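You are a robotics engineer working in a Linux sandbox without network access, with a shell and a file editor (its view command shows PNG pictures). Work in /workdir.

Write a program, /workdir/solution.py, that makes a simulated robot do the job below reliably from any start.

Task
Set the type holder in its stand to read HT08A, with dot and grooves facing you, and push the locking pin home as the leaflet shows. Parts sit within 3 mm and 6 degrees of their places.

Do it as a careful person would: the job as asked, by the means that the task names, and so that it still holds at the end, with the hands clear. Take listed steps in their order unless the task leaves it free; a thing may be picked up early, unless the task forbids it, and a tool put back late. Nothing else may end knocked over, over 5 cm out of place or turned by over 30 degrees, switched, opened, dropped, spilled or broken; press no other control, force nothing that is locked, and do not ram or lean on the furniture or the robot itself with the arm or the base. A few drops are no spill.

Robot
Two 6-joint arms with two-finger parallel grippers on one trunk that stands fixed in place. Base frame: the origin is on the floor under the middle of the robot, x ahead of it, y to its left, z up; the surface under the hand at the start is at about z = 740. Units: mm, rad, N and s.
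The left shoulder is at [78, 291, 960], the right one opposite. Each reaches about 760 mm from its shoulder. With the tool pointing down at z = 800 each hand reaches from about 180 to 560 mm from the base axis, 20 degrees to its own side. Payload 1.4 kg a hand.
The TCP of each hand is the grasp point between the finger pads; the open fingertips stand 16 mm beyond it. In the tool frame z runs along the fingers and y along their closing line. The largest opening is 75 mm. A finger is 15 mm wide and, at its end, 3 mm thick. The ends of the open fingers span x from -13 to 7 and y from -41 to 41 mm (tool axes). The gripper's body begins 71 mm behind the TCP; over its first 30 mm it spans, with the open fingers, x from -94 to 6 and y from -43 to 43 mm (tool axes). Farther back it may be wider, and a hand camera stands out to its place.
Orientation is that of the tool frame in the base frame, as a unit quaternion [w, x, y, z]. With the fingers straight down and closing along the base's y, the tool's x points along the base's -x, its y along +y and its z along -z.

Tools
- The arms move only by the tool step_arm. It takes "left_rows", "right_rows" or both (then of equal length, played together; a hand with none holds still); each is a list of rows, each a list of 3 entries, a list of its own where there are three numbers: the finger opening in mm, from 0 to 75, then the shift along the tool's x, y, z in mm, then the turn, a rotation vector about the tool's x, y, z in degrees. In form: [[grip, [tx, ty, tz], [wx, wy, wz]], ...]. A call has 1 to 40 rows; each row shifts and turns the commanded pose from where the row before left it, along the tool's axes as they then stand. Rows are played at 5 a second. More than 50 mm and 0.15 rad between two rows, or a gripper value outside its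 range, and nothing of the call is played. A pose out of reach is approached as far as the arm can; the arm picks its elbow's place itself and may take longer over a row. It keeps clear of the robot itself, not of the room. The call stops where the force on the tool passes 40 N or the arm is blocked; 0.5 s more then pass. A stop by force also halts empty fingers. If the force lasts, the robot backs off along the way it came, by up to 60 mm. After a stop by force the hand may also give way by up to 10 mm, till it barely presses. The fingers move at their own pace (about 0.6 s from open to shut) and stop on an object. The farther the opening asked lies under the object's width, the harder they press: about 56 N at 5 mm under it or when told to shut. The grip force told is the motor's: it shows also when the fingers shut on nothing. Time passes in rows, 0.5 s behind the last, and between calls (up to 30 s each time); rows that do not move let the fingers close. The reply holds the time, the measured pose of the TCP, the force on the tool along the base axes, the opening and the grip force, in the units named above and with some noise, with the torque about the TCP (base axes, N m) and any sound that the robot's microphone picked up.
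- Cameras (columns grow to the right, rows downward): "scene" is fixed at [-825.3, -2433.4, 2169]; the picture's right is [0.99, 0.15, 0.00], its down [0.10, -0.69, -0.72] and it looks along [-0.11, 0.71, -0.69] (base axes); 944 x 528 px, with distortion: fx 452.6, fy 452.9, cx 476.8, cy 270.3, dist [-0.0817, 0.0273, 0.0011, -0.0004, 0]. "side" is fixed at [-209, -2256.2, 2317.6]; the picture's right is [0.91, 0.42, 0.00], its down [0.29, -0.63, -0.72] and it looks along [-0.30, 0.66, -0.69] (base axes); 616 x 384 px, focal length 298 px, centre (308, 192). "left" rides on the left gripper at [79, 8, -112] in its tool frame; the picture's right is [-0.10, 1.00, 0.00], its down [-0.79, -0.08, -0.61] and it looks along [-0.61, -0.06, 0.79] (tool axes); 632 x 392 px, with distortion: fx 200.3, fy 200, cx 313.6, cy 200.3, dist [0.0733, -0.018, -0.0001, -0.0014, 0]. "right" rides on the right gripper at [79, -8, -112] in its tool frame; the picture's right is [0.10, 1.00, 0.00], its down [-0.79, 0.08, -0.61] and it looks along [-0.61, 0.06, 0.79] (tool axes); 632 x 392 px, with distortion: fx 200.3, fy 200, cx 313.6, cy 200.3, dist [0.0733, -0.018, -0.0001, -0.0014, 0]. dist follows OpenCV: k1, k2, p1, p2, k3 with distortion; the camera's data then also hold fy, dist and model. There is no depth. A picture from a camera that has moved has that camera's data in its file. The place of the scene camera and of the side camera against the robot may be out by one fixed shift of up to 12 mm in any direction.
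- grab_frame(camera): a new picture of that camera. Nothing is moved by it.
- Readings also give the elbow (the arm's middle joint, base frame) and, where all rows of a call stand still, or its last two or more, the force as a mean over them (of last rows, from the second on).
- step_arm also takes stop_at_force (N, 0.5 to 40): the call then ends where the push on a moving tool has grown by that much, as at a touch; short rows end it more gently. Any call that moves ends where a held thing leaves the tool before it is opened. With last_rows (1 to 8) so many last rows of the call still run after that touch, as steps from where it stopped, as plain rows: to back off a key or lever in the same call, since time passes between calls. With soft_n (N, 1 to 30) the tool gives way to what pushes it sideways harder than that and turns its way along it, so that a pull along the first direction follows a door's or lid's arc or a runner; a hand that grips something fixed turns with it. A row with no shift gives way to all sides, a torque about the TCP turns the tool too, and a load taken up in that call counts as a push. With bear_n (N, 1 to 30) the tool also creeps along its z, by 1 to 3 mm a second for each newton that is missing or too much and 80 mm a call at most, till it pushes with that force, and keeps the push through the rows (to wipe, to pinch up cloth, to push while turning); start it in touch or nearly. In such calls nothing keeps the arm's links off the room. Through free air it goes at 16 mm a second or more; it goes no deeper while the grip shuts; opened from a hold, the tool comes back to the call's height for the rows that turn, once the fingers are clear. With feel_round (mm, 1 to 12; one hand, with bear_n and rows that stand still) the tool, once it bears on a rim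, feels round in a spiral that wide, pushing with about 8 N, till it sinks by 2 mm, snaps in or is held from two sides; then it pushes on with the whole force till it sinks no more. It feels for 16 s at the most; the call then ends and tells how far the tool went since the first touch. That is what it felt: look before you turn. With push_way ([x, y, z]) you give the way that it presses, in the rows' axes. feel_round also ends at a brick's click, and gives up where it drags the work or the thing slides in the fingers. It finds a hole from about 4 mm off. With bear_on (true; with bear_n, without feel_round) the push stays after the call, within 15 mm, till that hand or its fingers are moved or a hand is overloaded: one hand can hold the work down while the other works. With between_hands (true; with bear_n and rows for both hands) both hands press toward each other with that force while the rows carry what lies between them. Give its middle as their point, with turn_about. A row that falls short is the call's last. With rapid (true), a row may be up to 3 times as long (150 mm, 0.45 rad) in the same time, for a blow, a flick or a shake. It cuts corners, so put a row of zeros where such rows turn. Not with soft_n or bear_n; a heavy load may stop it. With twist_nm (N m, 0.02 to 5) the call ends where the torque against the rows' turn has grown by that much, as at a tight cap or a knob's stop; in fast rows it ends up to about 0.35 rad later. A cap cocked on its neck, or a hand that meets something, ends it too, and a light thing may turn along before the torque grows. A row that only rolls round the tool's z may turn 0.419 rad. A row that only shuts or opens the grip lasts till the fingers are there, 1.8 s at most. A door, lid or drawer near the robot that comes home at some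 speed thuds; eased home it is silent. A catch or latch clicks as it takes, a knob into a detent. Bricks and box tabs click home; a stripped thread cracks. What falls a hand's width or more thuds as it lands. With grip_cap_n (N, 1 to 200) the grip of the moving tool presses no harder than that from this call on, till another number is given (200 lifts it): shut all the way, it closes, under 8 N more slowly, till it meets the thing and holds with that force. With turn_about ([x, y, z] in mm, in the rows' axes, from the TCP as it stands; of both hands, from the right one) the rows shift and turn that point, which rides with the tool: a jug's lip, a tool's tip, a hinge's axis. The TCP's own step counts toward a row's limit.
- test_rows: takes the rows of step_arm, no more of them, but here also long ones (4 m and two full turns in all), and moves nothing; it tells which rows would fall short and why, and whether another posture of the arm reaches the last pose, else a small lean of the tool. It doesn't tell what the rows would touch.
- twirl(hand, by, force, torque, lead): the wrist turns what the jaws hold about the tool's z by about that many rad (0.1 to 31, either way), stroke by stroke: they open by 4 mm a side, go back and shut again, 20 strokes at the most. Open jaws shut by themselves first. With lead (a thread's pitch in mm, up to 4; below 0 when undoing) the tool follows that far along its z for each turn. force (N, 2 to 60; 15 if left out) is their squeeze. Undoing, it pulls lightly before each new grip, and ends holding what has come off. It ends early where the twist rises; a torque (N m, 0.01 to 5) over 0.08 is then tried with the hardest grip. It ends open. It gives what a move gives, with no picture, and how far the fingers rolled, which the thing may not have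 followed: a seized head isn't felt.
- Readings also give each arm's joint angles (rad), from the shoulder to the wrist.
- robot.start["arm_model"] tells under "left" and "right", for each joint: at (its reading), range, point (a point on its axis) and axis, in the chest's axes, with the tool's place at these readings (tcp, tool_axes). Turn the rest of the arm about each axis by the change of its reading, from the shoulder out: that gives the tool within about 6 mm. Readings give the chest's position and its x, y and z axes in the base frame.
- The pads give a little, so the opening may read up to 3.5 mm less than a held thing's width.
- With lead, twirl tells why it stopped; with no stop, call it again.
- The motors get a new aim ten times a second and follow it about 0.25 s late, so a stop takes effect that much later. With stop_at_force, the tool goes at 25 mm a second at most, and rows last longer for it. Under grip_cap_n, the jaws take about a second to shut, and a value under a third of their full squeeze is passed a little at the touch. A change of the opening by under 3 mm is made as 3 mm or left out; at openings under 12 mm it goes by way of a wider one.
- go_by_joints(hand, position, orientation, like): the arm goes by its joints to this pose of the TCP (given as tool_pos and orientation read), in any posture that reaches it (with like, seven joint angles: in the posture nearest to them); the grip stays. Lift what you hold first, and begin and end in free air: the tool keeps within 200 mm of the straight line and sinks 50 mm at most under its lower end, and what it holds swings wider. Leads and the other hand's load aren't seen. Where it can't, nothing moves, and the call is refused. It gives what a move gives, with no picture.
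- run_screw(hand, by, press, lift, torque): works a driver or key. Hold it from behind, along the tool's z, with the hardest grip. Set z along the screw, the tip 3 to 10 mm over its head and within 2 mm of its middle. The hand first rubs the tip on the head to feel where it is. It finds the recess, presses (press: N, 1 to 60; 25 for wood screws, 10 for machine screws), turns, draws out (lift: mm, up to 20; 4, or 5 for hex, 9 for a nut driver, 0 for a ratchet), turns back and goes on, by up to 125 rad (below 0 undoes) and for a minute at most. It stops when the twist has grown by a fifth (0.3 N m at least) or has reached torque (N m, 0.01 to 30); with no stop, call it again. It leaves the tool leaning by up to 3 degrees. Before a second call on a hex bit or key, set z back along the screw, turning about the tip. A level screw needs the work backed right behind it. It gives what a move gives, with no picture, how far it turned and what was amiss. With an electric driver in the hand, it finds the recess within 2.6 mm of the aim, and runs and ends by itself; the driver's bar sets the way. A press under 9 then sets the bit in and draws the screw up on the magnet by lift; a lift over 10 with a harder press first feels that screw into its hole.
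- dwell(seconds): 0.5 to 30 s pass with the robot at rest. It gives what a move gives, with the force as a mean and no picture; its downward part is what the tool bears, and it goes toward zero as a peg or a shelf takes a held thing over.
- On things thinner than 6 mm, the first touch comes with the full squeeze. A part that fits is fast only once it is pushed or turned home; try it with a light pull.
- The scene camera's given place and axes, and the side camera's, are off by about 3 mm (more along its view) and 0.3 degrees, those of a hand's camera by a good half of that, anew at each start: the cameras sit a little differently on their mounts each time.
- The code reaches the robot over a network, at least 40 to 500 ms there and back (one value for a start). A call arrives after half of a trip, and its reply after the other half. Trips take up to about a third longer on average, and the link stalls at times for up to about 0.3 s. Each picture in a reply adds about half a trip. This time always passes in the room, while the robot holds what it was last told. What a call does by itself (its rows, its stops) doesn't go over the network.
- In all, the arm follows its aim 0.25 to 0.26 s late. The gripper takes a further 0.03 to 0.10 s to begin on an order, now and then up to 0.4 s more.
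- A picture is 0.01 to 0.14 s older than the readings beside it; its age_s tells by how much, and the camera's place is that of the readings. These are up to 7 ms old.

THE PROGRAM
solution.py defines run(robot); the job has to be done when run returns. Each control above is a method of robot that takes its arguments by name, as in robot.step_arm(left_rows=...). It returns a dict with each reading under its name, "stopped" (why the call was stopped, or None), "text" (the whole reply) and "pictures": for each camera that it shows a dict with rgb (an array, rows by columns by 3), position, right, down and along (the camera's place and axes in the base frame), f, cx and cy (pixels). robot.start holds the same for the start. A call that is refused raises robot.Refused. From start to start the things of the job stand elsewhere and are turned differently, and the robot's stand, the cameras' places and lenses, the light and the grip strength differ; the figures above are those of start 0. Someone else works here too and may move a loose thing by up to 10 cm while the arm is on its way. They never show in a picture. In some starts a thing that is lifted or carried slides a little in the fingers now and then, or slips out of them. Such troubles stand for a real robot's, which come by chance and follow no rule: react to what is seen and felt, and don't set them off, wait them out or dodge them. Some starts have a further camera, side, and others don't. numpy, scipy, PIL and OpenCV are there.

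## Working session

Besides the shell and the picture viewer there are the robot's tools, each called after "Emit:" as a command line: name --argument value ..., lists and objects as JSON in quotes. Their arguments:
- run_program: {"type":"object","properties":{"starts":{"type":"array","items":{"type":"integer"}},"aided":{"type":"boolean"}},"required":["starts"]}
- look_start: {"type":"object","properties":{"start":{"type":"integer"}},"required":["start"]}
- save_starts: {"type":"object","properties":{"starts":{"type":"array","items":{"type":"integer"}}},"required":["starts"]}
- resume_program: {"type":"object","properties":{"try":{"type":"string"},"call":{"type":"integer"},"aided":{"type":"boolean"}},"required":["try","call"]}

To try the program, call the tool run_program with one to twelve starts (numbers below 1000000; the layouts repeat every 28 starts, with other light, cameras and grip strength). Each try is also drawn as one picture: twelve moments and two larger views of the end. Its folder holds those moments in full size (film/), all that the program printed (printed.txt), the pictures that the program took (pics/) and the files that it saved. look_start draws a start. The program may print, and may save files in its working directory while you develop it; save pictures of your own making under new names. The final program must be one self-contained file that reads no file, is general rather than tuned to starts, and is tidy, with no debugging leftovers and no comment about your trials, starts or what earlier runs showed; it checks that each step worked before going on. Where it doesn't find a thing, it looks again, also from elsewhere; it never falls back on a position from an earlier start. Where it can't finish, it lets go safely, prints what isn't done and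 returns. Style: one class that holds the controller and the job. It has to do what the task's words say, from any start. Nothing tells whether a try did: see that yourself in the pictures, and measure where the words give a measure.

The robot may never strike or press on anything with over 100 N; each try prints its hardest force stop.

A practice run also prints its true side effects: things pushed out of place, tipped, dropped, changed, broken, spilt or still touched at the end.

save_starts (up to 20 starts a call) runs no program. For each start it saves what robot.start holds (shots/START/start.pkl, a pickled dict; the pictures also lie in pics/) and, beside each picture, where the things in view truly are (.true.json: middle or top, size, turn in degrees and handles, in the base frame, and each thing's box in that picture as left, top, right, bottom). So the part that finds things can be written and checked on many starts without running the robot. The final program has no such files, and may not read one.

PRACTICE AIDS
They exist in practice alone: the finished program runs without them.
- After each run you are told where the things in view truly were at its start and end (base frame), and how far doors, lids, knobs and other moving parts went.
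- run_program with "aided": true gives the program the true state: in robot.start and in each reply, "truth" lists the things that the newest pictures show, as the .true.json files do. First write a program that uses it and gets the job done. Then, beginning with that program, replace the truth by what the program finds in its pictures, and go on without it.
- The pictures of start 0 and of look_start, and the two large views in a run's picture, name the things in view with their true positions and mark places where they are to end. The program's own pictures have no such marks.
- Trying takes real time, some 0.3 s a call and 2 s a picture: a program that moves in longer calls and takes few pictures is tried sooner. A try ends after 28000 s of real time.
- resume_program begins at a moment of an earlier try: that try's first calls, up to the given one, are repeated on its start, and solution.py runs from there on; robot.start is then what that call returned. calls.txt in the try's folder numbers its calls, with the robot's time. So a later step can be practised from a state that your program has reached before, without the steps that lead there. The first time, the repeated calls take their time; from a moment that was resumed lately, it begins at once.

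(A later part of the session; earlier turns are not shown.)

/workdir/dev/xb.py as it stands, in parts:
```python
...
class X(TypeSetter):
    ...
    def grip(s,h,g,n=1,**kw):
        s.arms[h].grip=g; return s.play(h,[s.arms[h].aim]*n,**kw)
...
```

Emit:
run_program --starts '[11,25,26,27]'

```text
start 11: the program ran to its end; ended at 738 s after 394 calls; force stops 0; side effects: none; picture: runs/079_start11/film.png
truly, at the start (base frame, mm): type holder middle [246.0, 131.0, 773.0], turned -101.0 degrees; figure eight type middle [392.0, 35.0, 761.0], turned 123.0 degrees; letter a type middle [576.0, 87.0, 761.0], turned 143.0 degrees; letter h type middle [309.0, 288.0, 761.0], turned 126.0 degrees; figure zero type middle [441.0, 230.0, 761.0], turned -141.0 degrees; letter t type middle [549.0, 4.0, 761.0], turned -138.0 degrees; locking pin middle [281.0, -115.0, 745.0], turned -4.0 degrees; pin rest middle [350.0, -45.0, 752.0], turned -90.0 degrees; letter v type middle [317.0, 219.0, 767.0], turned -90.0 degrees; letter x type middle [317.0, 127.0, 767.0], turned -90.0 degrees; letter m type middle [363.0, 173.0, 767.0], turned -90.0 degrees; medium collet middle [315.0, -215.0, 760.0], turned -90.0 degrees; type block middle [340.0, 150.0, 748.0], turned -90.0 degrees; chuck body middle [405.0, -218.0, 779.0], turned -90.0 degrees; small collet middle [315.0, -280.0, 760.0], turned -90.0 degrees; chuck body middle [475.0, -218.0, 779.0], turned -90.0 degrees
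truly, at the end (base frame, mm): type holder middle [470.0, 100.0, 784.0], turned -90.0 degrees; figure eight type middle [470.0, 84.0, 818.0], turned -90.0 degrees; letter a type middle [470.0, 66.0, 818.0], turned -91.0 degrees; letter h type middle [470.0, 134.0, 818.0], turned -90.0 degrees; figure zero type middle [470.0, 101.0, 818.0], turned -91.0 degrees; letter t type middle [470.0, 117.0, 818.0], turned -91.0 degrees; locking pin middle [462.0, 89.0, 805.0], turned -91.0 degrees; large collet middle [315.0, -345.0, 760.0], turned -90.0 degrees; knurled nut middle [320.0, -425.0, 752.0], turned -90.0 degrees; small collet middle [315.0, -280.0, 760.0], turned -90.0 degrees; letter v type middle [317.0, 219.0, 767.0], turned -90.0 degrees; medium collet middle [315.0, -215.0, 760.0], turned -90.0 degrees; chuck body middle [405.0, -218.0, 779.0], turned -90.0 degrees; letter m type middle [363.0, 173.0, 767.0], turned -90.0 degrees; letter x type middle [317.0, 127.0, 767.0], turned -90.0 degrees; type block middle [340.0, 150.0, 748.0], turned -90.0 degrees

start 25: the program ran to its end; ended at 805 s after 408 calls; force stops 0; side effects: none; picture: runs/079_start25/film.png
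truly, at the start (base frame, mm): type holder middle [547.0, 189.0, 769.0], turned 179.0 degrees; figure eight type middle [359.0, 352.0, 761.0], turned -166.0 degrees; letter a type middle [311.0, 264.0, 761.0], turned 17.0 degrees; letter h type middle [359.0, 306.0, 761.0], turned -90.0 degrees; figure zero type middle [295.0, 95.0, 761.0], turned -153.0 degrees; letter t type middle [486.0, 82.0, 769.0], turned 25.0 degrees; locking pin middle [544.0, -36.0, 745.0], turned -154.0 degrees; letter v type middle [367.0, 219.0, 767.0], turned -90.0 degrees; pin rest middle [400.0, -45.0, 752.0], turned -90.0 degrees; letter m type middle [413.0, 173.0, 767.0], turned -90.0 degrees; letter x type middle [367.0, 127.0, 767.0], turned -90.0 degrees; medium collet middle [365.0, -215.0, 760.0], turned -90.0 degrees; type block middle [390.0, 150.0, 748.0], turned -90.0 degrees; chuck body middle [455.0, -218.0, 779.0], turned -90.0 degrees; holder block middle [550.0, 252.0, 759.0], turned -90.0 degrees; small collet middle [365.0, -280.0, 760.0], turned -90.0 degrees
truly, at the end (base frame, mm): type holder middle [520.0, 101.0, 784.0], turned -89.0 degrees; figure eight type middle [520.0, 84.0, 818.0], turned -89.0 degrees; letter a type middle [520.0, 67.0, 818.0], turned -89.0 degrees; letter h type middle [520.0, 135.0, 818.0], turned -89.0 degrees; figure zero type middle [520.0, 101.0, 818.0], turned -89.0 degrees; letter t type middle [520.0, 117.0, 818.0], turned -90.0 degrees; locking pin middle [512.0, 89.0, 805.0], turned -89.0 degrees; large collet middle [365.0, -345.0, 760.0], turned -90.0 degrees; knurled nut middle [370.0, -425.0, 752.0], turned -90.0 degrees; small collet middle [365.0, -280.0, 760.0], turned -90.0 degrees; letter v type middle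 [367.0, 219.0, 767.0], turned -90.0 degrees; medium collet middle [365.0, -215.0, 760.0], turned -90.0 degrees; chuck body middle [455.0, -218.0, 779.0], turned -90.0 degrees; letter m type middle [413.0, 173.0, 767.0], turned -90.0 degrees; letter x type middle [367.0, 127.0, 767.0], turned -90.0 degrees; type block middle [390.0, 150.0, 748.0], turned -90.0 degrees

start 26: the program ran to its end; ended at 1421 s after 622 calls; force stops 0; side effects: none; picture: runs/079_start26/film.png
truly, at the start (base frame, mm): type holder middle [400.0, 300.0, 773.0], turned -164.0 degrees; figure eight type middle [275.0, -57.0, 761.0], turned -56.0 degrees; letter a type middle [262.0, 70.0, 761.0], turned -83.0 degrees; letter h type middle [406.0, 217.0, 761.0], turned -168.0 degrees; figure zero type middle [346.0, -44.0, 761.0], turned 99.0 degrees; letter t type middle [318.0, -164.0, 761.0], turned -82.0 degrees; locking pin middle [429.0, -91.0, 745.0], turned -39.0 degrees; letter v type middle [317.0, 169.0, 767.0], turned -90.0 degrees; letter x type middle [317.0, 77.0, 767.0], turned -90.0 degrees; letter m type middle [363.0, 123.0, 767.0], turned -90.0 degrees; pin rest middle [388.0, -161.0, 752.0], turned -120.0 degrees; type block middle [340.0, 100.0, 748.0], turned -90.0 degrees; medium collet middle [315.0, -265.0, 760.0], turned -90.0 degrees; chuck body middle [405.0, -268.0, 779.0], turned -90.0 degrees; holder block middle [500.0, 200.0, 759.0], turned -90.0 degrees; small collet middle [315.0, -330.0, 760.0], turned -90.0 degrees
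truly, at the end (base frame, mm): type holder middle [470.0, 51.0, 784.0], turned -90.0 degrees; figure eight type middle [469.0, 34.0, 818.0], turned -90.0 degrees; letter a type middle [470.0, 17.0, 818.0], turned -90.0 degrees; letter h type middle [470.0, 85.0, 818.0], turned -90.0 degrees; figure zero type middle [470.0, 51.0, 818.0], turned -91.0 degrees; letter t type middle [470.0, 68.0, 818.0], turned -90.0 degrees; locking pin middle [462.0, 40.0, 805.0], turned -90.0 degrees; large collet middle [315.0, -395.0, 760.0], turned -90.0 degrees; small collet middle [315.0, -330.0, 760.0], turned -90.0 degrees; medium collet middle [315.0, -265.0, 760.0], turned -90.0 degrees; chuck body middle [405.0, -268.0, 779.0], turned -90.0 degrees; knurled nut middle [320.0, -475.0, 752.0], turned -90.0 degrees; letter v type middle [317.0, 169.0, 767.0], turned -90.0 degrees; chuck body middle [475.0, -268.0, 779.0], turned -90.0 degrees; chuck block middle [475.0, -268.0, 755.0], turned -90.0 degrees; letter m type middle [363.0, 123.0, 767.0], turned -90.0 degrees

start 27: the program ran to its end; ended at 1112 s after 566 calls; force stops 0; side effects: none; picture: runs/079_start27/film.png
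truly, at the start (base frame, mm): type holder middle [349.0, 41.0, 773.0], turned -112.0 degrees; figure eight type middle [633.0, 109.0, 761.0], turned -109.0 degrees; letter a type middle [525.0, 182.0, 761.0], turned 95.0 degrees; letter h type middle [344.0, -57.0, 761.0], turned -154.0 degrees; figure zero type middle [402.0, -46.0, 761.0], turned 108.0 degrees; letter t type middle [413.0, -126.0, 761.0], turned 26.0 degrees; locking pin middle [494.0, -160.0, 745.0], turned 26.0 degrees; letter x type middle [417.0, 77.0, 767.0], turned -90.0 degrees; letter v type middle [417.0, 169.0, 767.0], turned -90.0 degrees; letter m type middle [463.0, 123.0, 767.0], turned -90.0 degrees; type block middle [440.0, 100.0, 748.0], turned -90.0 degrees; medium collet middle [415.0, -265.0, 760.0], turned -90.0 degrees; chuck body middle [505.0, -268.0, 779.0], turned -90.0 degrees; small collet middle [415.0, -330.0, 760.0], turned -90.0 degrees; pin rest middle [488.0, -77.0, 752.0], turned -119.0 degrees; holder block middle [600.0, 200.0, 759.0], turned -90.0 degrees
truly, at the end (base frame, mm): type holder middle [570.0, 51.0, 784.0], turned -90.0 degrees; figure eight type middle [570.0, 34.0, 818.0], turned -90.0 degrees; letter a type middle [570.0, 17.0, 818.0], turned -90.0 degrees; letter h type middle [569.0, 85.0, 818.0], turned -91.0 degrees; figure zero type middle [569.0, 51.0, 818.0], turned -90.0 degrees; letter t type middle [569.0, 68.0, 818.0], turned -90.0 degrees; locking pin middle [562.0, 40.0, 805.0], turned -90.0 degrees; large collet middle [415.0, -395.0, 760.0], turned -90.0 degrees; small collet middle [415.0, -330.0, 760.0], turned -90.0 degrees; medium collet middle [415.0, -265.0, 760.0], turned -90.0 degrees; knurled nut middle [420.0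, -475.0, 752.0], turned -90.0 degrees; chuck body middle [505.0, -268.0, 779.0], turned -90.0 degrees; letter v type middle [417.0, 169.0, 767.0], turned -90.0 degrees; chuck body middle [575.0, -268.0, 779.0], turned -90.0 degrees; chuck block middle [575.0, -268.0, 755.0], turned -90.0 degrees; letter m type middle [463.0, 123.0, 767.0], turned -90.0 degrees
```

```bash
cd /workdir && cat S; for s in 23 13 7 1; do ./S $s 12 170; done
```

```text
#!/bin/bash
# summary of a run: S start [lines]
./L $1 'stock|!!|rest|NONE|False|find|inspect|end|Error' | cut -c1-${3:-125} | sed -E 's/\] x\[.*\] z\[[^]]*\]/]/' | awk '{k=$0; sub(/^\[[^]]*\]/,"",k); if(c[k]++<1) print}' | head -${2:-22}
runs/078_start23
[62 t121] stock holder:0.70 pin:0.73 V:0.82 T:0.82 0:0.78 X:0.82 M:0.78 8:0.74 A:0.80 H:0.82? unread 0 stand [522.66 105.22 739.46] [ -0.07   0.22 -89.46]
[62 t121] plan 8 left c13.4 o30 [-0. -3.  6.] rest [360.  -40.  761.5] [  0.   0. -45.]
[84 t198] plan holder left c17.7 o43 [  0.    0.  -18.5] rest [460. 320. 807.] [  0.   0. -90.]
[153 t349]   inspect H True a0.82 e118 [618.45  96.12 761.25] [ 0.14 -0.11 -9.25]
[282 t618]   lead False [-5.4 2.1 -3.1]2 [2.9 0.2 -2.4]3 [5.0 -0.8 -2.0]5 [5.0 -1.0 -3.0]12
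[283 t622] !! the type 8 didn't go in
[350 t751] plan pin right c23.8 o30 [6. 0. 4.] rest [368.47 -48.47 747.66] [  0.   -2.9 -45. ]
[432 t912] end 594
runs/078_start13
[62 t110] stock holder:0.72 pin:0.69 V:0.85 A:0.80 H:0.81 8:0.81 M:0.78 T:0.81 X:0.80 0:0.82 unread 0 stand [512.29  57.12 739.48] [ -0.12   0.13 -89.33]
[158 t315] plan T left c13.1 oinf [-0.2  -1.51 14.3 ] rest [540.  340.  761.5] [0. 0. 0.]
[209 t414] plan 0 left c15.2 o30 [0. 3. 0.] rest [300.  -20.  761.5] [  0.   0. -45.]
[353 t666] plan pin right c20.6 o30 [6. 0. 4.] rest [ 320.   -168.02  747.66] [ 0.  -2.9 90. ]
[362 t687] !! the right arm stopped short: stopped in row 10 (right hand): the held thing left the tool; the commanded pose is now the measured one
[377 t717]   find pin [ 466.16 -183.8   746.09] [ 0.45 -2.3   2.14] unread 0
[377 t717] plan pin right c21.6 o30 [12.  0.  4.] rest [ 320.   -168.02  747.66] [ 0.  -2.9 90. ]
[442 t832]   bore False calls 10 [-0.5 -1.4 5.0]
[443 t834] !! the pin didn't go in
[488 t915] end 596
runs/078_start7
[62 t117] stock holder:0.66 pin:0.63 T:0.79 X:0.82 A:0.69 V:0.81 8:0.80 M:0.75 0:0.80? H:0.75 unread 0 stand [571.15 145.84 739.08] [ -0.11   0.1  -90.31]
[62 t117] plan holder right c44.6 o57 SKEW(20, 0) [-36.    0.  -13.5] rest [520. -60. 787.] [135.  90.   0.]
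[93 t205] plan holder right c20.0 o43 [ 15.   -0.  -18.5] rest [520. -60. 787.] [-180.   90.    0.]
[163 t337]   lead False [2.4 0.4 -0.4]1 [1.8 -6.9 -0.6]-4 [3.7 -4.0 0.0]1
[164 t340] !! the holder didn't go in
[189 t388]   lead False [1.4 3.6 0.5]0 [4.4 -9.7 -1.5]-4 [5.4 -1.6 -0.9]-3
[213 t437]   lead False [-0.8 0.5 1.5]2 [10.4 -0.7 3.0]-1 [7.2 -3.1 -1.2]0
[247 t508] plan H left c38.9 o30 [-0. -3.  0.] rest [520.  40. 747.] [-90.   0. 135.]
[264 t543] plan NONE H [518.46  31.41 834.44] [-62.4    1.75 134.32]
[264 t543] plan H left c99.0 oinf [-0.49 -8.38 -4.99] rest ANY
[264 t543] !! lay_down
runs/078_start1
[62 t123] stock holder:0.67 pin:0.71 T:0.75 A:0.75 V:0.84 H:0.79 M:0.78 8:0.82 X:0.82 0:0.78 unread 0 stand [472.06  52.91 740.29] [ -0.09  -0.02 -89.  ]
[334 t699] end 456
```

```bash
cd /workdir && for s in 11 25 26 27; do ./S $s 26 170; done; ./L 7 | sed -n '/t300/,$p' | head -5; ./L 7 | cut -c1-190 | sed -n 16,48p
```

```text
runs/079_start11
[62 t107] stock holder:0.62 pin:0.70 M:0.76 T:0.78 V:0.79 X:0.79 H:0.78 0:0.64? 8:0.76 A:0.78 unread 0 stand [464.01  99.34 740.43] [ -0.09   0.17 -90.25]
[185 t361]   inspect 0 True a0.64 e164 [436.04 230.22 761.29] [  -0.15    0.12 -143.04]
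[262 t494] plan A left c17.4 o30 [ 3. -0. 15.] rest [380.  360.  761.5] [  0.   0. -90.]
[329 t615] plan pin right c20.5 o30 [6. 0. 4.] rest [451.53 -51.53 747.66] [  0.   -2.9 135. ]
[394 t738] end 346
runs/079_start25
[62 t116] stock holder:0.65 pin:0.60 V:0.82 M:0.78 X:0.81 8:0.80 H:0.76 A:0.76 T:0.56 0:0.78? unread 0 stand [524.58  99.94 739.87] [  0.04   0.07 -90.22]
[62 t116] plan T left c18.8 o22 [-3.  0. 18.] rest [460.  360.  761.5] [ 0.  0. 45.]
[87 t190] plan holder left c32.3 o35 [ 36.    0.  -13.5] rest [320. -80. 787.] [-45. -90.   0.]
[241 t488]   inspect 0 True a0.78 e117 [299.76  95.41 760.88] [   0.01   -0.17 -154.64]
[408 t805] end 358
runs/079_start26
[62 t119] stock holder:0.76 pin:0.71 T:0.77 8:0.77 H:0.84 M:0.82 A:0.78 V:0.86 0:0.81 X:0.81 unread 0 stand [456.87  55.91 740.11] [ -0.09   0.08 -89.57]
[181 t364] plan 0 left c14.2 o30 [0. 3. 0.] rest [360.  320.  761.5] [ 0.  0. 45.]
[196 t395] !! the left arm stopped short: stopped in row 8 (left hand): the held thing left the tool; the commanded pose is now the measured one
[210 t420]   find 0 [356.01 322.6  760.65] [-0.15 -0.36 47.45] unread 0
[222 t453] !! the left arm stopped short: stopped in row 10 (left hand): the held thing left the tool; the commanded pose is now the measured one
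[236 t480]   find 0 False unread 1
[254 t544]   inspect 0 False a0.76 e-15 [367.4 374.7 746.2] [-107.23  -89.91  -45.01]
[254 t544] plan 0 left c50.8 o59 [ 2. -2.  0.] rest [380. 260. 747.] [-45. -90.   0.]
[256 t556] !! the type 0 is not where it was
[317 t710]   inspect 0 False a0.79 e2 [451.22 369.2  746.54] [-127.7   -89.86  -27.05]
[317 t710] plan 0 left c49.3 o30 [  3.  -0. -10.] rest [360. 320. 747.] [180. -90.   0.]
[331 t746] plan 0 left c99.0 oinf [  5.87  -0.31 -25.33] rest ANY
[331 t746] !! lay_down
[363 t832]   inspect 0 True a0.77 e22 [356.57 331.21 746.41] [166.45 -89.92  95.65]
[363 t832]   find 0 [356.57 331.21 746.41] [166.45 -89.92  95.65] unread 0
[363 t832] plan 0 left c36.4 o30 [3. 0. 6.] rest [420. 340. 747.] [  0. -90.   0.]
[373 t886] !! the left arm stopped short: stopped in row 18 (left hand): the held thing left the tool; the commanded pose is now the measured one
[406 t977]   inspect 0 True a0.76 e32 [528.05 121.56 746.31] [-6.64 89.67 98.17]
[406 t977]   find 0 [528.05 121.56 746.31] [-6.64 89.67 98.17] unread 0
[406 t977] plan 0 left c24.4 o30 [-3.  0. 18.] rest [280.  360.  761.5] [ 0.  0. 90.]
[539 t1248] plan pin right c21.2 o30 [9. 0. 4.] rest [288.47 -88.47 747.66] [  0.   -2.9 -45. ]
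[622 t1421] end 749
runs/079_start27
[62 t112] stock holder:0.63 pin:0.67 M:0.78 V:0.78 H:0.79 T:0.77 A:0.72 0:0.78 X:0.77 8:0.76 unread 0 stand [562.34  37.08 740.36] [ -0.36   0.13 -91.49]
[122 t240] plan H left c13.1 oinf [-0.48 -2.07  7.89] rest [480.  300.  761.5] [  0.   0. -90.]
[167 t326] plan T right c18.8 o30 [-3.  0.  0.] rest [ 380.  -140.   761.5] [  0.   0. -45.]
[234 t441] plan 0 right c18.4 o30 [0. 3. 0.] rest [360.  -60.  761.5] [   0.    0. -135.]
[318 t596] !! the type 8 is not in the grip
[331 t624]   find 8 [627.97  95.2  759.49] [   0.93    0.81 -110.15] unread 0
[355 t681]   find 8 [628.68  95.56 760.51] [   1.06    0.68 -108.41] unread 1
[375 t742]   find 8 [629.11  95.58 759.72] [   1.05    1.12 -110.36] unread 1
[375 t742] plan 8 left c26.4 o33 SKEW(0, 18) [-0. -3. 11.] rest [360.  -60.  761.5] [   0.    0. -135.]
[436 t865] plan A left c18.8 o30 [0. 0. 0.] rest [480.  300.  761.5] [ 0.  0. 90.]
[489 t969] plan pin right c19.9 o30 [6. 0. 4.] rest [360.   -88.02 747.66] [ 0.  -2.9 90. ]
[566 t1112] end 552
[123 t261] plan holder left c7.9 o43 [ 0.   0.  -9.5] x[ 0.8 -0.   0.6] z[ 0.6 -0.  -0.8] low [-0.0 -9.0 -0.0]
[127 t270]   place m7 [-1.2 -1.0 -0.9 -0.2 0.2 -0.2] a0.78 n177 [-0.3 0.2 -0.9 -0.2 -0.2 1.4]
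[129 t272]   place m11 [-0.6 -0.9 -0.7 0.1 0.1 -0.1] a0.87 n156 [0.0 -0.8 0.2 0.3 -0.1 -0.1]
[147 t306]   grip w26.9 a0.43 anch 0.63/99 0.46/45 0.58/17 slip [9.7 0.3 2.1 -0.0 6.9 0.1] corr [-2.5 -1.6 -0.6 -0.1 -0.4 -0.1]
[152 t314]   grip w26.9 a0.41 anch 0.69/53 0.37/37 slip [-1.3 0.4 0.7 -0.2 0.5 0.3] corr [-1.2 0.4 -1.6 -0.4 -0.3 -0.2]
[163 t337]   lead False [2.4 0.4 -0.4]1 [1.8 -6.9 -0.6]-4 [3.7 -4.0 0.0]1
[164 t340] !! the holder didn't go in
[165 t343] == CK holder
[165 t343] plan holder left c5.1 oinf [ -9.82   0.59 -11.58] x[0.8 0.  0.5] z[ 0.5  0.  -0.8] low [-0.0 -9.0 -0.0]
[174 t358]   grip w26.9 a0.43 anch 0.64/93 0.44/53 0.57/20 slip [0.1 0.2 -0.8 -1.2 -0.5 0.7] corr [-0.8 -0.7 -0.1 -0.1 -0.2 0.1]
[179 t366]   grip w26.9 a0.35 anch 0.68/44 0.41/45 slip [0.0 -0.2 0.2 -0.0 -0.3 -0.7] corr [-0.4 -0.2 -1.2 -0.1 -0.3 -0.2]
[189 t388]   lead False [1.4 3.6 0.5]0 [4.4 -9.7 -1.5]-4 [5.4 -1.6 -0.9]-3
[190 t391] !! the holder didn't go in
[191 t394] == CK holder
[191 t394] plan holder left c10.2 oinf [ -9.42   0.68 -12.27] x[0.8 0.  0.6] z[ 0.6  0.  -0.8] low [9.0 0.0 0.0]
[198 t408]   grip w26.9 a0.42 anch 0.55/75 0.53/50 0.55/26 slip [10.7 -4.3 6.4 -0.1 -0.5 -0.8] corr [-2.2 1.0 1.2 -0.4 -0.2 -0.1]
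[204 t419]   grip w26.9 a0.30 anch 0.45/52 0.50/30 0.53/14 slip [-0.9 -1.3 0.0 -0.1 0.0 -0.2] corr [-1.7 0.9 1.6 -0.4 -0.4 -0.2]
[213 t437]   lead False [-0.8 0.5 1.5]2 [10.4 -0.7 3.0]-1 [7.2 -3.1 -1.2]0
[214 t439] !! the holder didn't go in
[215 t442] == CK holder
[215 t442] plan holder left c11.3 oinf [-21.06  -4.63 -12.67] x[ 0.8 -0.   0.6] z[ 0.6  0.  -0.8] low [9.0 0.0 0.0]
[222 t455]   grip w26.9 a0.38 anch 0.51/56 0.54/49 0.57/24 slip [11.4 -0.2 6.5 -0.6 0.9 -0.5] corr [-2.0 1.2 2.3 -0.5 -0.3 -0.2]
[228 t466]   grip w26.9 a0.60 anch 0.52/56 0.52/34 0.54/17 slip [7.3 3.5 4.9 1.3 -0.3 0.2] corr [-1.7 -0.5 1.6 -0.3 -0.3 -0.1]
[239 t490]   lead True [-3.5 -0.4 -4.4]-2 [-0.4 -0.6 -8.6]-3 [0.3 -0.9 -14.1]-2 [-0.8 0.5 -16.8]-4 [3.0 -0.7 -37.9]1
[247 t508]   seat a0.76 [0.66, 0.6] [-0.2 -0.1 0.2 -0.3 -0.5 0.5] 
[247 t508] == CK H
[247 t508] plan H left c38.9 o30 [-0. -3.  0.] x[0.  0.5 0.9] z[ 0.   0.9 -0.5] rest [520.  40. 747.] [-90.   0. 135.]
[249 t517]   place m55 [-0.1 0.7 0.1 -0.0 0.1 0.0] a0.69 n112 [0.2 0.2 -0.1 0.0 0.1 -0.1]
[251 t520]   place m0 [0.0 0.0 0.0 0.0 0.0 0.0] a0.68 n93 [0.6 0.3 0.1 0.0 -0.1 0.0]
[263 t539]   ONE VIEW
[263 t539]   grip w13.3 a0.46 anch 0.00/33 slip [8.2 0.5 -2.4 0.6 27.8 0.3] corr [-0.2 -0.4 0.2 -0.2 -0.4 -0.0]
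[264 t543] == CK H
[264 t543] plan NONE H [518.46  31.41 834.44] [-62.4    1.75 134.32]
```

```bash
cd /workdir && ls runs/078_start7/*grip.png | head -20 && python3 - <<'E'
import cv2,glob,numpy as np
F=sorted(glob.glob('/workdir/runs/078_start7/*grip.png'))
F=[f for f in F if 140<int(f.split('/')[-1][:3])<235]
ims=[cv2.imread(f) for f in (F[0],F[1],F[-1])]
W=max(i.shape[1] for i in ims)
cv2.imwrite('/workdir/pics/m.png',np.vstack([np.pad(i,((0,0),(0,W-i.shape[1]),(0,0))) for i in ims]))
E
```

```text
runs/078_start7/081_grip.png
runs/078_start7/112_grip.png
runs/078_start7/147_grip.png
runs/078_start7/152_grip.png
runs/078_start7/174_grip.png
runs/078_start7/179_grip.png
runs/078_start7/198_grip.png
runs/078_start7/204_grip.png
runs/078_start7/222_grip.png
runs/078_start7/228_grip.png
runs/078_start7/263_grip.png
runs/078_start7/305_grip.png
runs/078_start7/308_grip.png
runs/078_start7/340_grip.png
runs/078_start7/343_grip.png
runs/078_start7/381_grip.png
runs/078_start7/384_grip.png
runs/078_start7/414_grip.png
runs/078_start7/417_grip.png
runs/078_start7/450_grip.png
```

View /workdir/pics/m.png

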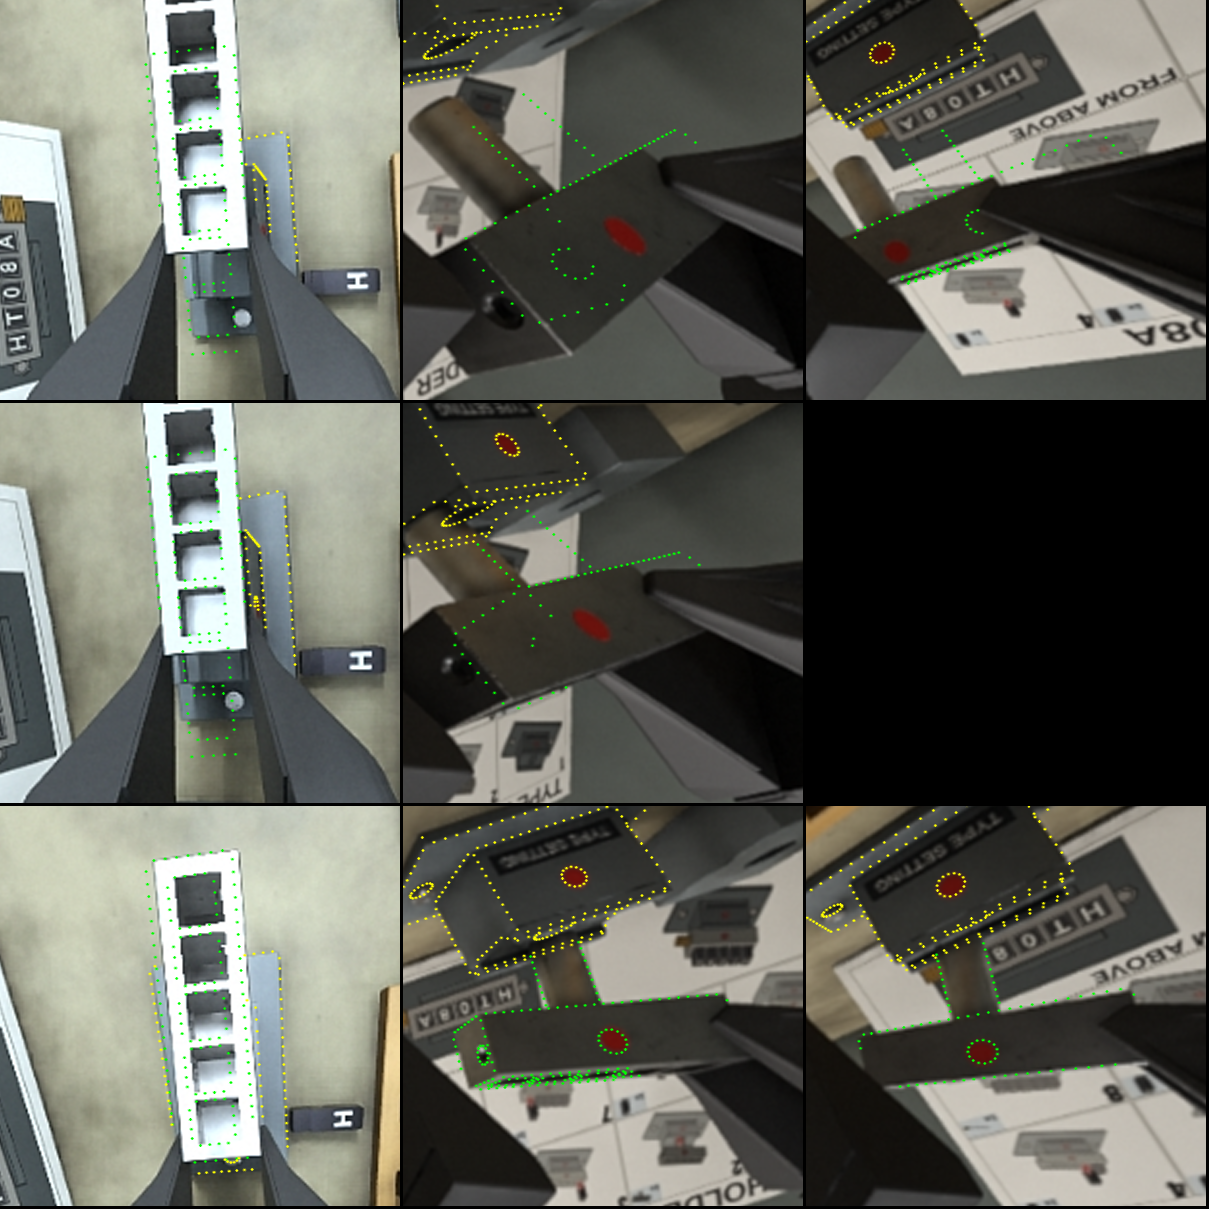

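```bash
cd /workdir && ./L 27 | awk '/t5[5-9][0-9]\]|t[67][0-9][0-9]\]/' | cut -c1-200; cat src/d_shape.py | sed -n 120,290p
```

```text
[299 t560]   lead True [-5.2 3.5 -3.0]2 [0.6 0.5 -5.0]-2 [0.2 0.3 -9.1]-1 [-0.0 0.4 -13.2]1 [0.4 1.0 -12.5]1
[306 t571]   seat a0.63 [0.64, 0.56] [0.6 0.3 0.5 1.1 1.2 0.6] 
[306 t571] == CK 8
[306 t571] plan 8 left c16.5 o58 SKEW(40, 0) [-3.  0. 18.] x[-0.6  0.  -0.8] z[ 0.8  0.  -0.6] low [7.0 -7.0 0.0]
[308 t584]   place m1 [0.0 0.0 0.0 0.0 0.0 0.0] a0.55 n174 [-0.9 0.8 -0.8 -0.5 0.3 -1.0]
[310 t586]   place m0 [0.0 0.0 0.0 0.0 0.0 0.0] a0.55 n162 [0.1 -0.4 -0.1 0.1 0.2 -1.9]
[318 t596] !! the type 8 is not in the grip
[321 t601] == CK 8
[331 t624]   find 8 [627.97  95.2  759.49] [   0.93    0.81 -110.15] unread 0
[331 t624] == CK 8
[331 t624] plan 8 left c18.4 o58 SKEW(40, 0) [ 0.  0. 18.] x[-0.6  0.  -0.8] z[ 0.8  0.  -0.6] low [7.0 -7.0 0.0]
[333 t646]   place m2 [0.0 0.0 0.0 0.0 0.0 0.0] a0.62 n174 [-1.5 -4.5 0.3 -0.2 0.8 0.5]
[335 t648]   place m0 [0.0 0.0 0.0 0.0 0.0 0.0] a0.54 n166 [0.5 -0.1 0.3 -0.2 0.2 -0.1]
[343 t658] !! the type 8 is not in the grip
[346 t664] == CK 8
[355 t681]   find 8 [628.68  95.56 760.51] [   1.06    0.68 -108.41] unread 1
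[355 t681] == CK 8
[355 t681] plan 8 left c24.4 o58 SKEW(40, 0) [ 0.  0. 18.] x[-0.6  0.  -0.8] z[ 0.8  0.  -0.6] low [7.0 -7.0 0.0]
[357 t707]   place m1 [0.0 0.0 0.0 0.0 0.0 0.0] a0.61 n174 [-0.3 -1.1 -0.3 -0.5 0.9 -0.9]
[359 t709]   place m0 [0.0 0.0 0.0 0.0 0.0 0.0] a0.53 n162 [0.7 -0.9 0.4 -0.1 0.3 -0.6]
[362 t714] !! the type 8 is not in the grip
[365 t719] == CK 8
[375 t742]   find 8 [629.11  95.58 759.72] [   1.05    1.12 -110.36] unread 1
[375 t742] == CK 8
[375 t742] plan 8 left c26.4 o33 SKEW(0, 18) [-0. -3. 11.] x[-0.  -0.9 -0.5] z[ 0.   0.5 -0.9] rest [360.  -60.  761.5] [   0.    0. -135.]
[377 t764]   place m13 [1.9 1.6 0.9 -0.1 -0.2 0.5] a0.68 n174 [1.2 -1.9 0.1 -0.4 0.7 0.5]
[379 t766]   place m4 [0.1 0.5 -0.0 0.0 -0.0 0.0] a0.58 n174 [0.9 0.1 0.3 -0.1 0.5 0.9]
[389 t784]   grip w13.3 a0.41 anch 0.00/24 0.00/28 slip [3.1 -0.4 -2.9 1.6 1.7 -0.8] corr [-0.5 0.2 1.0 0.1 -0.0 -0.4]
[394 t791]   down 2 0.4
[398 t797] == CK 8
[398 t797] plan 8 left c9.3 o30 [ 3. -0. 18.] x[ 0.9 -0.   0.5] z[ 0.5 -0.  -0.9] low [7.0 -7.0 0.0]

def facing(edges, eye):
    """Which edge samples show to the eye(s); those of a dark thing only on its outline."""
    toward = unit(eye[..., None, :] - edges[:, 0])
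    first, second = np.sum(toward * edges[:, 2], axis=-1), np.sum(toward * edges[:, 3], axis=-1)
    outline_only = edges[:, 4].any(axis=1) & np.any(edges[:, 2] != edges[:, 3], axis=1)
    return np.where(outline_only, first * second < 0, np.maximum(first, second) > 0.12)


def outline(shape, pose, view, others=()):
    """Points, directions and darker sides of the edges that a view shows, in the base frame."""
    eye = apply(inv(pose), view.pose[:3, 3])
    edges = [shape.edges[facing(shape.edges, eye)]]
    for a, b, radius, dark in shape.rods:
        axis = edge(a, b, EZ, EZ, gap=3.0 if dark < 1 else 1.3)
        across = eye - a - axis[0, 1] * ((eye - a) @ axis[0, 1])
        near = min(radius / norm(across), 1)
        for side in (-1, 1):
            out = near * unit(across) + side * np.sqrt(1 - near ** 2) * np.cross(axis[0, 1], unit(across))
            edges.append(axis + np.outer((radius, 0, 0, 0, -dark), out))
    edges = np.vstack(edges)
    edges = edges[~behind(edges[:, 0], eye, shape.hiding)]
    P = apply(pose, edges[:, 0])
    seen = in_sight(view, P, others)
    return P[seen], edges[seen, 1] @ pose[:3, :3].T, edges[seen, 4] @ pose[:3, :3].T


def silhouette(view, things, grow=0):
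    mask = np.zeros_like(view.clear)
    for thing in things:
        for box in thing.shape.boxes:
            fill_hull(mask, project(view, apply(thing.pose, box_skin(*box, 30.0))))
    return dilate(mask, 2 * grow + 1)


# ---------------------------------------------------------------- fitting shapes to pictures

DARK_SIDE = np.array([(0.6, 0.6, 0.6), (0.6, 0.6, -1.2)])  # a dark thing has less light or, if it shines, less yellow


def add_edges(view):
    """The picture's grain, and its edge directions as doubled angles, sharp and blurred."""
    view.smooth = blur(view.rgb, 0.6)
    view.grain = 3 + 3 * np.median(norm(view.smooth[:170:2, 2::2] - view.smooth[:170:2, 1:-1:2]))
    dv, du = np.gradient(view.smooth, axis=(0, 1))
    uu, vv, uv = (np.sum(a * b, axis=2) for a, b in ((du, du), (dv, dv), (du, dv)))
    power = uu + vv
    field = np.dstack([vv - uu, -2 * uv]) / (np.maximum(power, 2 * blur(power, 1.5)) + view.grain ** 2)[..., None]
    field = (field * view.clear[..., None]).astype(np.float32)
    view.fields = [field, blur(field, 1.5)]


def fit_for(shape, views):
    """The views to fit a shape in. For the pin they show blue over red: brass dark, steel light and no shadows."""
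    if shape is not PIN:
        return views
    for view in views:
        if not hasattr(view, "tinted"):
            smooth = blur(view.rgb, 0.7) + 5
            view.tinted = Record(lens=view.lens, clear=view.clear,
                                 rgb=np.dstack([150 * np.minimum(smooth[..., 2] / smooth[..., 0], 1.3)] * 3))
            add_edges(view.tinted)
        view.tinted.pose = view.pose
    return [view.tinted for view in views]


def doubled(along):
    along = unit(along)
    return np.stack([along[..., 0] ** 2 - along[..., 1] ** 2, 2 * along[..., 0] * along[..., 1]], axis=-1)


def outlines(things, view, others=()):
    parts = [outline(detailed(t), t.pose, view, [o for o in (*things, *others) if o is not t]) for t in things]
    return [np.vstack(column) for column in zip(*parts)]


def best_offset(things, views, offsets, others=()):
    """The offset that lays the things' edges best on those of the pictures."""
    total = np.zeros(len(offsets))
    for view in views:
        P, directions, _ = outlines(things, view, others)
        if len(P):
            along = doubled(project(view, P + 0.5 * directions) - project(view, P))
            total += np.sum(sample(view.fields[0], project(view, P + offsets[:, None])) * along, axis=(1, 2))
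    return offsets[np.argmax(total * (1 - 0.15 * (norm(offsets) / norm(offsets).max()) ** 2))]


def across_view(view, point, reach, step=0.7):
    """Offsets of a point at right angles to the line of sight."""
    sight = unit(point - view.pose[:3, 3])
    u = unit(np.cross(sight, view.pose[:3, 0]))
    steps = np.arange(-round(reach / step), round(reach / step) + 1) * step
    return lattice(steps, steps) @ np.array([u, np.cross(sight, u)])


def find_edges(view, P, directions, darker, reach):
    """For each sample: the picture's normal, the way along it to the edge, the edge's weight."""
    uv = project(view, P)
    along = unit(project(view, P + 0.5 * directions) - uv)
    normal = along[:, ::-1] * [-1, 1]
    steps = np.arange(-reach - 1, reach + 1.01, 0.5)
    across = uv[:, None] + normal[:, None] * steps[:, None]
    profile = sum(sample(view.smooth, across + k * along[:, None], cv2.INTER_CUBIC) for k in (-0.7, 0.7)) / 2
    slope = profile[:, 2:] - profile[:, :-2]
    sense = np.sign(np.sum((project(view, P + darker) - uv) * normal, axis=1))[:, None]
    darkening = np.max(-sense[..., None] * slope @ DARK_SIDE.T, axis=2, initial=0)
    strength = np.where(darker.any(axis=1)[:, None], darkening, norm(slope))
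    inner, steps = strength[:, 1:-1], steps[2:-2]
    peaks = (inner >= strength[:, :-2]) & (inner > strength[:, 2:])
    merit = peaks * inner / (inner + 2 * view.grain) * np.exp(-(steps / reach) ** 2)
    best, rows = merit.argmax(axis=1), np.arange(len(P))
    peak = strength[rows, best + 1]
    offset = steps[best] + np.clip(0.5 * peak_offset(strength[rows, best], peak, strength[rows, best + 2]), -0.3, 0.3)
    return normal, offset, (merit.max(axis=1) > 0) * peak ** 2 / (peak ** 2 + view.grain ** 2)


def spread(move, degrees, axes=np.eye(4)):
    """The information matrix of a pose known within so many mm and degrees along some axes."""
    R = np.kron(np.eye(2), axes[:3, :3])
    return R @ np.diag(1 / np.r_[np.ones(3) * move, np.ones(3) * np.radians(degrees)] ** 2) @ R.T


LOOSE, RESTING = spread(10, 12), spread((10, 10, 0.5), (0.3, 0.3, 12))


def fit(things, views, prior=LOOSE, start=(0, 0, 0), reaches=(4, 3, 2, 2, 1.5, 1.5), others=(), wobble=0.5):
    """The twist that lays things, moved as one, on the pictures' edges; the share and number of edge samples.

    wobble is the expected shift (pixels) of each picture as a whole."""
    x, agreement = np.r_[start, 0.0, 0.0, 0.0], 0.0
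    for reach in reaches:
        H, g = prior, -prior @ x
        moved = twisted(things[0].pose, x)
        placed = [sighting(detailed(t), moved @ inv(things[0].pose) @ t.pose) for t in things]
        agreeing, total = 0.0, 10.0
        for view in views:
            P, directions, darker = outlines(placed, view, others)
            if len(P) < 6:
                continue
            normal, offset, weight = find_edges(view, P, directions, darker, reach)
            agreeing, total = agreeing + np.sum(weight * np.exp(-offset ** 2)), total + len(P)
            uv = project(view, P)
            slope = np.stack([np.sum((project(view, P + 0.5 * d) - uv) * normal, axis=1) * 2 for d in np.eye(3)], 1)
            J = np.c_[slope, np.cross(P - moved[:3, 3], slope), normal]
            weight = weight / (1 + (offset / (0.3 * reach)) ** 2) / 0.6 ** 2
            A, b = J.T @ (weight[:, None] * J), J.T @ (weight * offset)
            own = A[:6, 6:] @ np.linalg.inv(A[6:, 6:] + np.eye(2) / wobble ** 2)
            H, g = H + A[:6, :6] - own @ A[6:, :6], g + b[:6] - own @ b[6:]
        x, agreement = x + np.linalg.solve(H, g), agreeing / total
    return x, agreement, total


def refit(thing, views, prior=LOOSE, offsets=None, others=(), **options):
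    views = fit_for(thing.shape, views)
    start = (0, 0, 0) if offsets is None else best_offset([thing], views, offsets, others)
    x, thing.agreement, thing.samples = fit([thing], views, prior, start, others=others, **options)
    thing.pose = twisted(thing.pose, x)
    return thing


def anchor(view, things, others=()):
    """Corrects a view's place by things whose places are known; gives whether they showed well enough."""
    start = best_offset(things, [view], across_view(view, things[0].pose[:3, 3], 8), others)
    x, view.agreement, samples = fit(things, [view], spread(2, 0.4), start, (2, 2, 1.5, 1.5), others, wobble=0.01)
    if view.agreement < 0.25 or samples < 70:
        return False
    view.pose = things[0].pose @ inv(twisted(things[0].pose, x)) @ view.pose
    return True
```

```bash
cd /workdir && for f in runs/0[5-7]*/log.txt; do grep -A4 SKEW $f | awk -v f=$(basename $(dirname $f)) '/SKEW/{match($0,/plan [^ ]+/); n=substr($0,RSTART,RLENGTH); match($0,/SKEW[^\]]*\] x[^\]]*\] z[^\]]*\]/); printf "\n%s %s %s ->",f,n,substr($0,RSTART,RLENGTH); next} /!!|grip|CK/{printf " %s",substr($0,index($0,"]")+1,42)}'; done | cut -c1-200; echo; sed -n 1,3p runs/079_start27/calls.txt; sed -n '312,320p' runs/079_start27/calls.txt | cut -c1-250
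```

```text
065_start7 plan A SKEW-20 [ 3. -0. 18.] x[ 0.5 -0.  -0.9] z[-0.9  0.  -0.5] ->    grip w12.9 a0.70 anch 0.00/0 0.00/13 sl  == CK A
065_start7 plan pin SKEW20 [12.   -1.37  3.76] x[ 1.   0.1 -0.2] z[-0.2  0.3 -0.9] ->  !! the right arm stopped short: stopped i
067_start10 plan A SKEW20 [-3.  0.  6.] x[-0.  0.  1.] z[ 1. -0.  0.] ->  !! the type A is not where it was  == CK A
067_start7 plan holder SKEW20 [-36.    0.  -13.5] x[-0.8  0.6 -0. ] z[ 0.6  0.8 -0. ] ->    grip w26.8 a0.64 anch 0.00/160 0.00/50 
067_start7 plan A SKEW-40 [0. 3. 6.] x[0. 0. 1.] z[-0. -1.  0.] ->    grip w13.3 a0.76 anch 0.00/21 slip [0.1
067_start7 plan A SKEW-40 [0. 3. 6.] x[0. 0. 1.] z[-0. -1.  0.] ->    grip w13.3 a0.77 anch 0.00/17 slip [-0.
067_start7 plan A SKEW-40 [0. 3. 6.] x[0. 0. 1.] z[-0. -1.  0.] ->    grip w13.1 a0.75 anch 0.00/19 slip [-2.
067_start7 plan A SKEW-40 [0. 3. 6.] x[0. 0. 1.] z[-0. -1.  0.] ->  !! the left arm stopped short: stopped in
067_start7 plan A SKEW-40 [  0.   3. -10.] x[0. 0. 1.] z[-0. -1.  0.] ->    grip w13.3 a0.59 anch 0.00/13 0.00/7 sl
067_start7 plan A SKEW-40 [  0.   3. -10.] x[0. 0. 1.] z[-0. -1.  0.] ->    grip w13.4 a0.60 anch 0.00/13 0.00/8 sl
067_start7 plan A SKEW-40 [  0.   3. -10.] x[0. 0. 1.] z[-0. -1.  0.] ->    grip w13.3 a0.65 anch 0.00/15 0.00/9 sl
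067_start7 plan A SKEW-40 [  0.   3. -10.] x[0. 0. 1.] z[-0. -1.  0.] ->  !! the left arm stopped short: stopped in
067_start7 plan A SKEW-40 [0. 3. 6.] x[0. 0. 1.] z[-0. -1.  0.] ->    grip w13.1 a0.75 anch 0.00/19 slip [-7.
067_start7 plan A SKEW-40 [0. 3. 6.] x[0. 0. 1.] z[-0. -1.  0.] ->    grip w13.3 a0.74 anch 0.00/20 slip [-0.
067_start7 plan A SKEW-40 [0. 3. 6.] x[0. 0. 1.] z[-0. -1.  0.] ->    grip w13.3 a0.76 anch 0.00/20 slip [3.4
067_start7 plan A SKEW-40 [0. 3. 6.] x[0. 0. 1.] z[-0. -1.  0.] ->    grip w13.1 a0.74 anch 0.00/22 slip [-11
067_start7 plan A SKEW-40 [0. 3. 6.] x[0. 0. 1.] z[-0. -1.  0.] ->    grip w13.3 a0.76 anch 0.00/18 slip [0.4
067_start7 plan A SKEW-40 [0. 3. 6.] x[0. 0. 1.] z[-0. -1.  0.] ->    grip w13.3 a0.74 anch 0.00/22 slip [3.6
067_start7 plan A SKEW-40 [0. 3. 6.] x[0. 0. 1.] z[-0. -1.  0.] ->    grip w13.3 a0.74 anch 0.00/18 slip [-1.
067_start7 plan A SKEW-40 [0. 3. 6.] x[0. 0. 1.] z[-0. -1.  0.] ->    grip w13.0 a0.74 anch 0.00/22 slip [-2.
071_start18 plan holder SKEW(-40, 18) [ 30.    0.  -18.5] x[0.8 0.  0.6] z[-0.6  0.   0.8] ->  !! the holder is not where it was  == CK holder
071_start19 plan H SKEW(40, 0) [0. 0. 6.] x[ 0.   1.  -0.2] z[-0.  -0.2 -1. ] ->  !! the type H is not in the grip  == CK holder
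071_start19 plan H SKEW(-40, 0) [ 0.  0. 18.] x[-1.   0.  -0.2] z[ 0.2  0.  -1. ] ->  !! the type H is not in the grip  == CK H
071_start19 plan H SKEW(-40, 0) [ 0.  0. 18.] x[-1.   0.  -0.2] z[ 0.2  0.  -1. ] ->  !! the type H is not in the grip  == CK H
071_start19 plan H SKEW(-40, 0) [ 0.  0. 18.] x[-1.   0.  -0.2] z[ 0.2  0.  -1. ] ->  !! the type H is not in the grip  == CK H
071_start19 plan H SKEW(-40, 0) [3. 0. 0.] x[-1.   0.  -0.2] z[ 0.2  0.  -1. ] ->  !! the type H is not in the grip  == CK H
072_start23 plan pin SKEW(-40, 18) [12.  0.  4.] x[-1.   0.   0.2] z[-0.2  0.  -1. ] ->  !! the pin is not in the grip  == CK pin
072_start24 plan 0 SKEW(-40, 0) [ 0.  3. 18.] x[-0.  -0.6  0.8] z[-0.  -0.8 -0.6] ->    grip w13.0 a0.63 anch 0.00/108 slip [-1
078_start7 plan holder SKEW(20, 0) [-36.    0.  -13.5] x[-0.8  0.6 -0. ] z[ 0.6  0.8 -0. ] ->    grip w26.9 a0.68 anch 0.00/163 0.00/55 
079_start27 plan 8 SKEW(40, 0) [-3.  0. 18.] x[-0.6  0.  -0.8] z[ 0.8  0.  -0.6] ->  !! the type 8 is not in the grip  == CK 8
079_start27 plan 8 SKEW(40, 0) [ 0.  0. 18.] x[-0.6  0.  -0.8] z[ 0.8  0.  -0.6] ->  !! the type 8 is not in the grip  == CK 8
079_start27 plan 8 SKEW(40, 0) [ 0.  0. 18.] x[-0.6  0.  -0.8] z[ 0.8  0.  -0.6] ->  !! the type 8 is not in the grip  == CK 8
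079_start27 plan 8 SKEW(0, 18) [-0. -3. 11.] x[-0.  -0.9 -0.5] z[ 0.   0.5 -0.9] ->    grip w13.3 a0.41 anch 0.00/24 0.00/28 s

1 3.1 s step_arm
2 8.2 s step_arm
3 9.2 s step_arm
312 588.9 s step_arm
313 589.9 s step_arm
314 590.9 s step_arm
315 592.0 s step_arm
316 593.0 s step_arm
317 594.4 s step_arm
318 595.6 s step_arm
319 596.6 s step_arm
320 599.5 s step_arm
```

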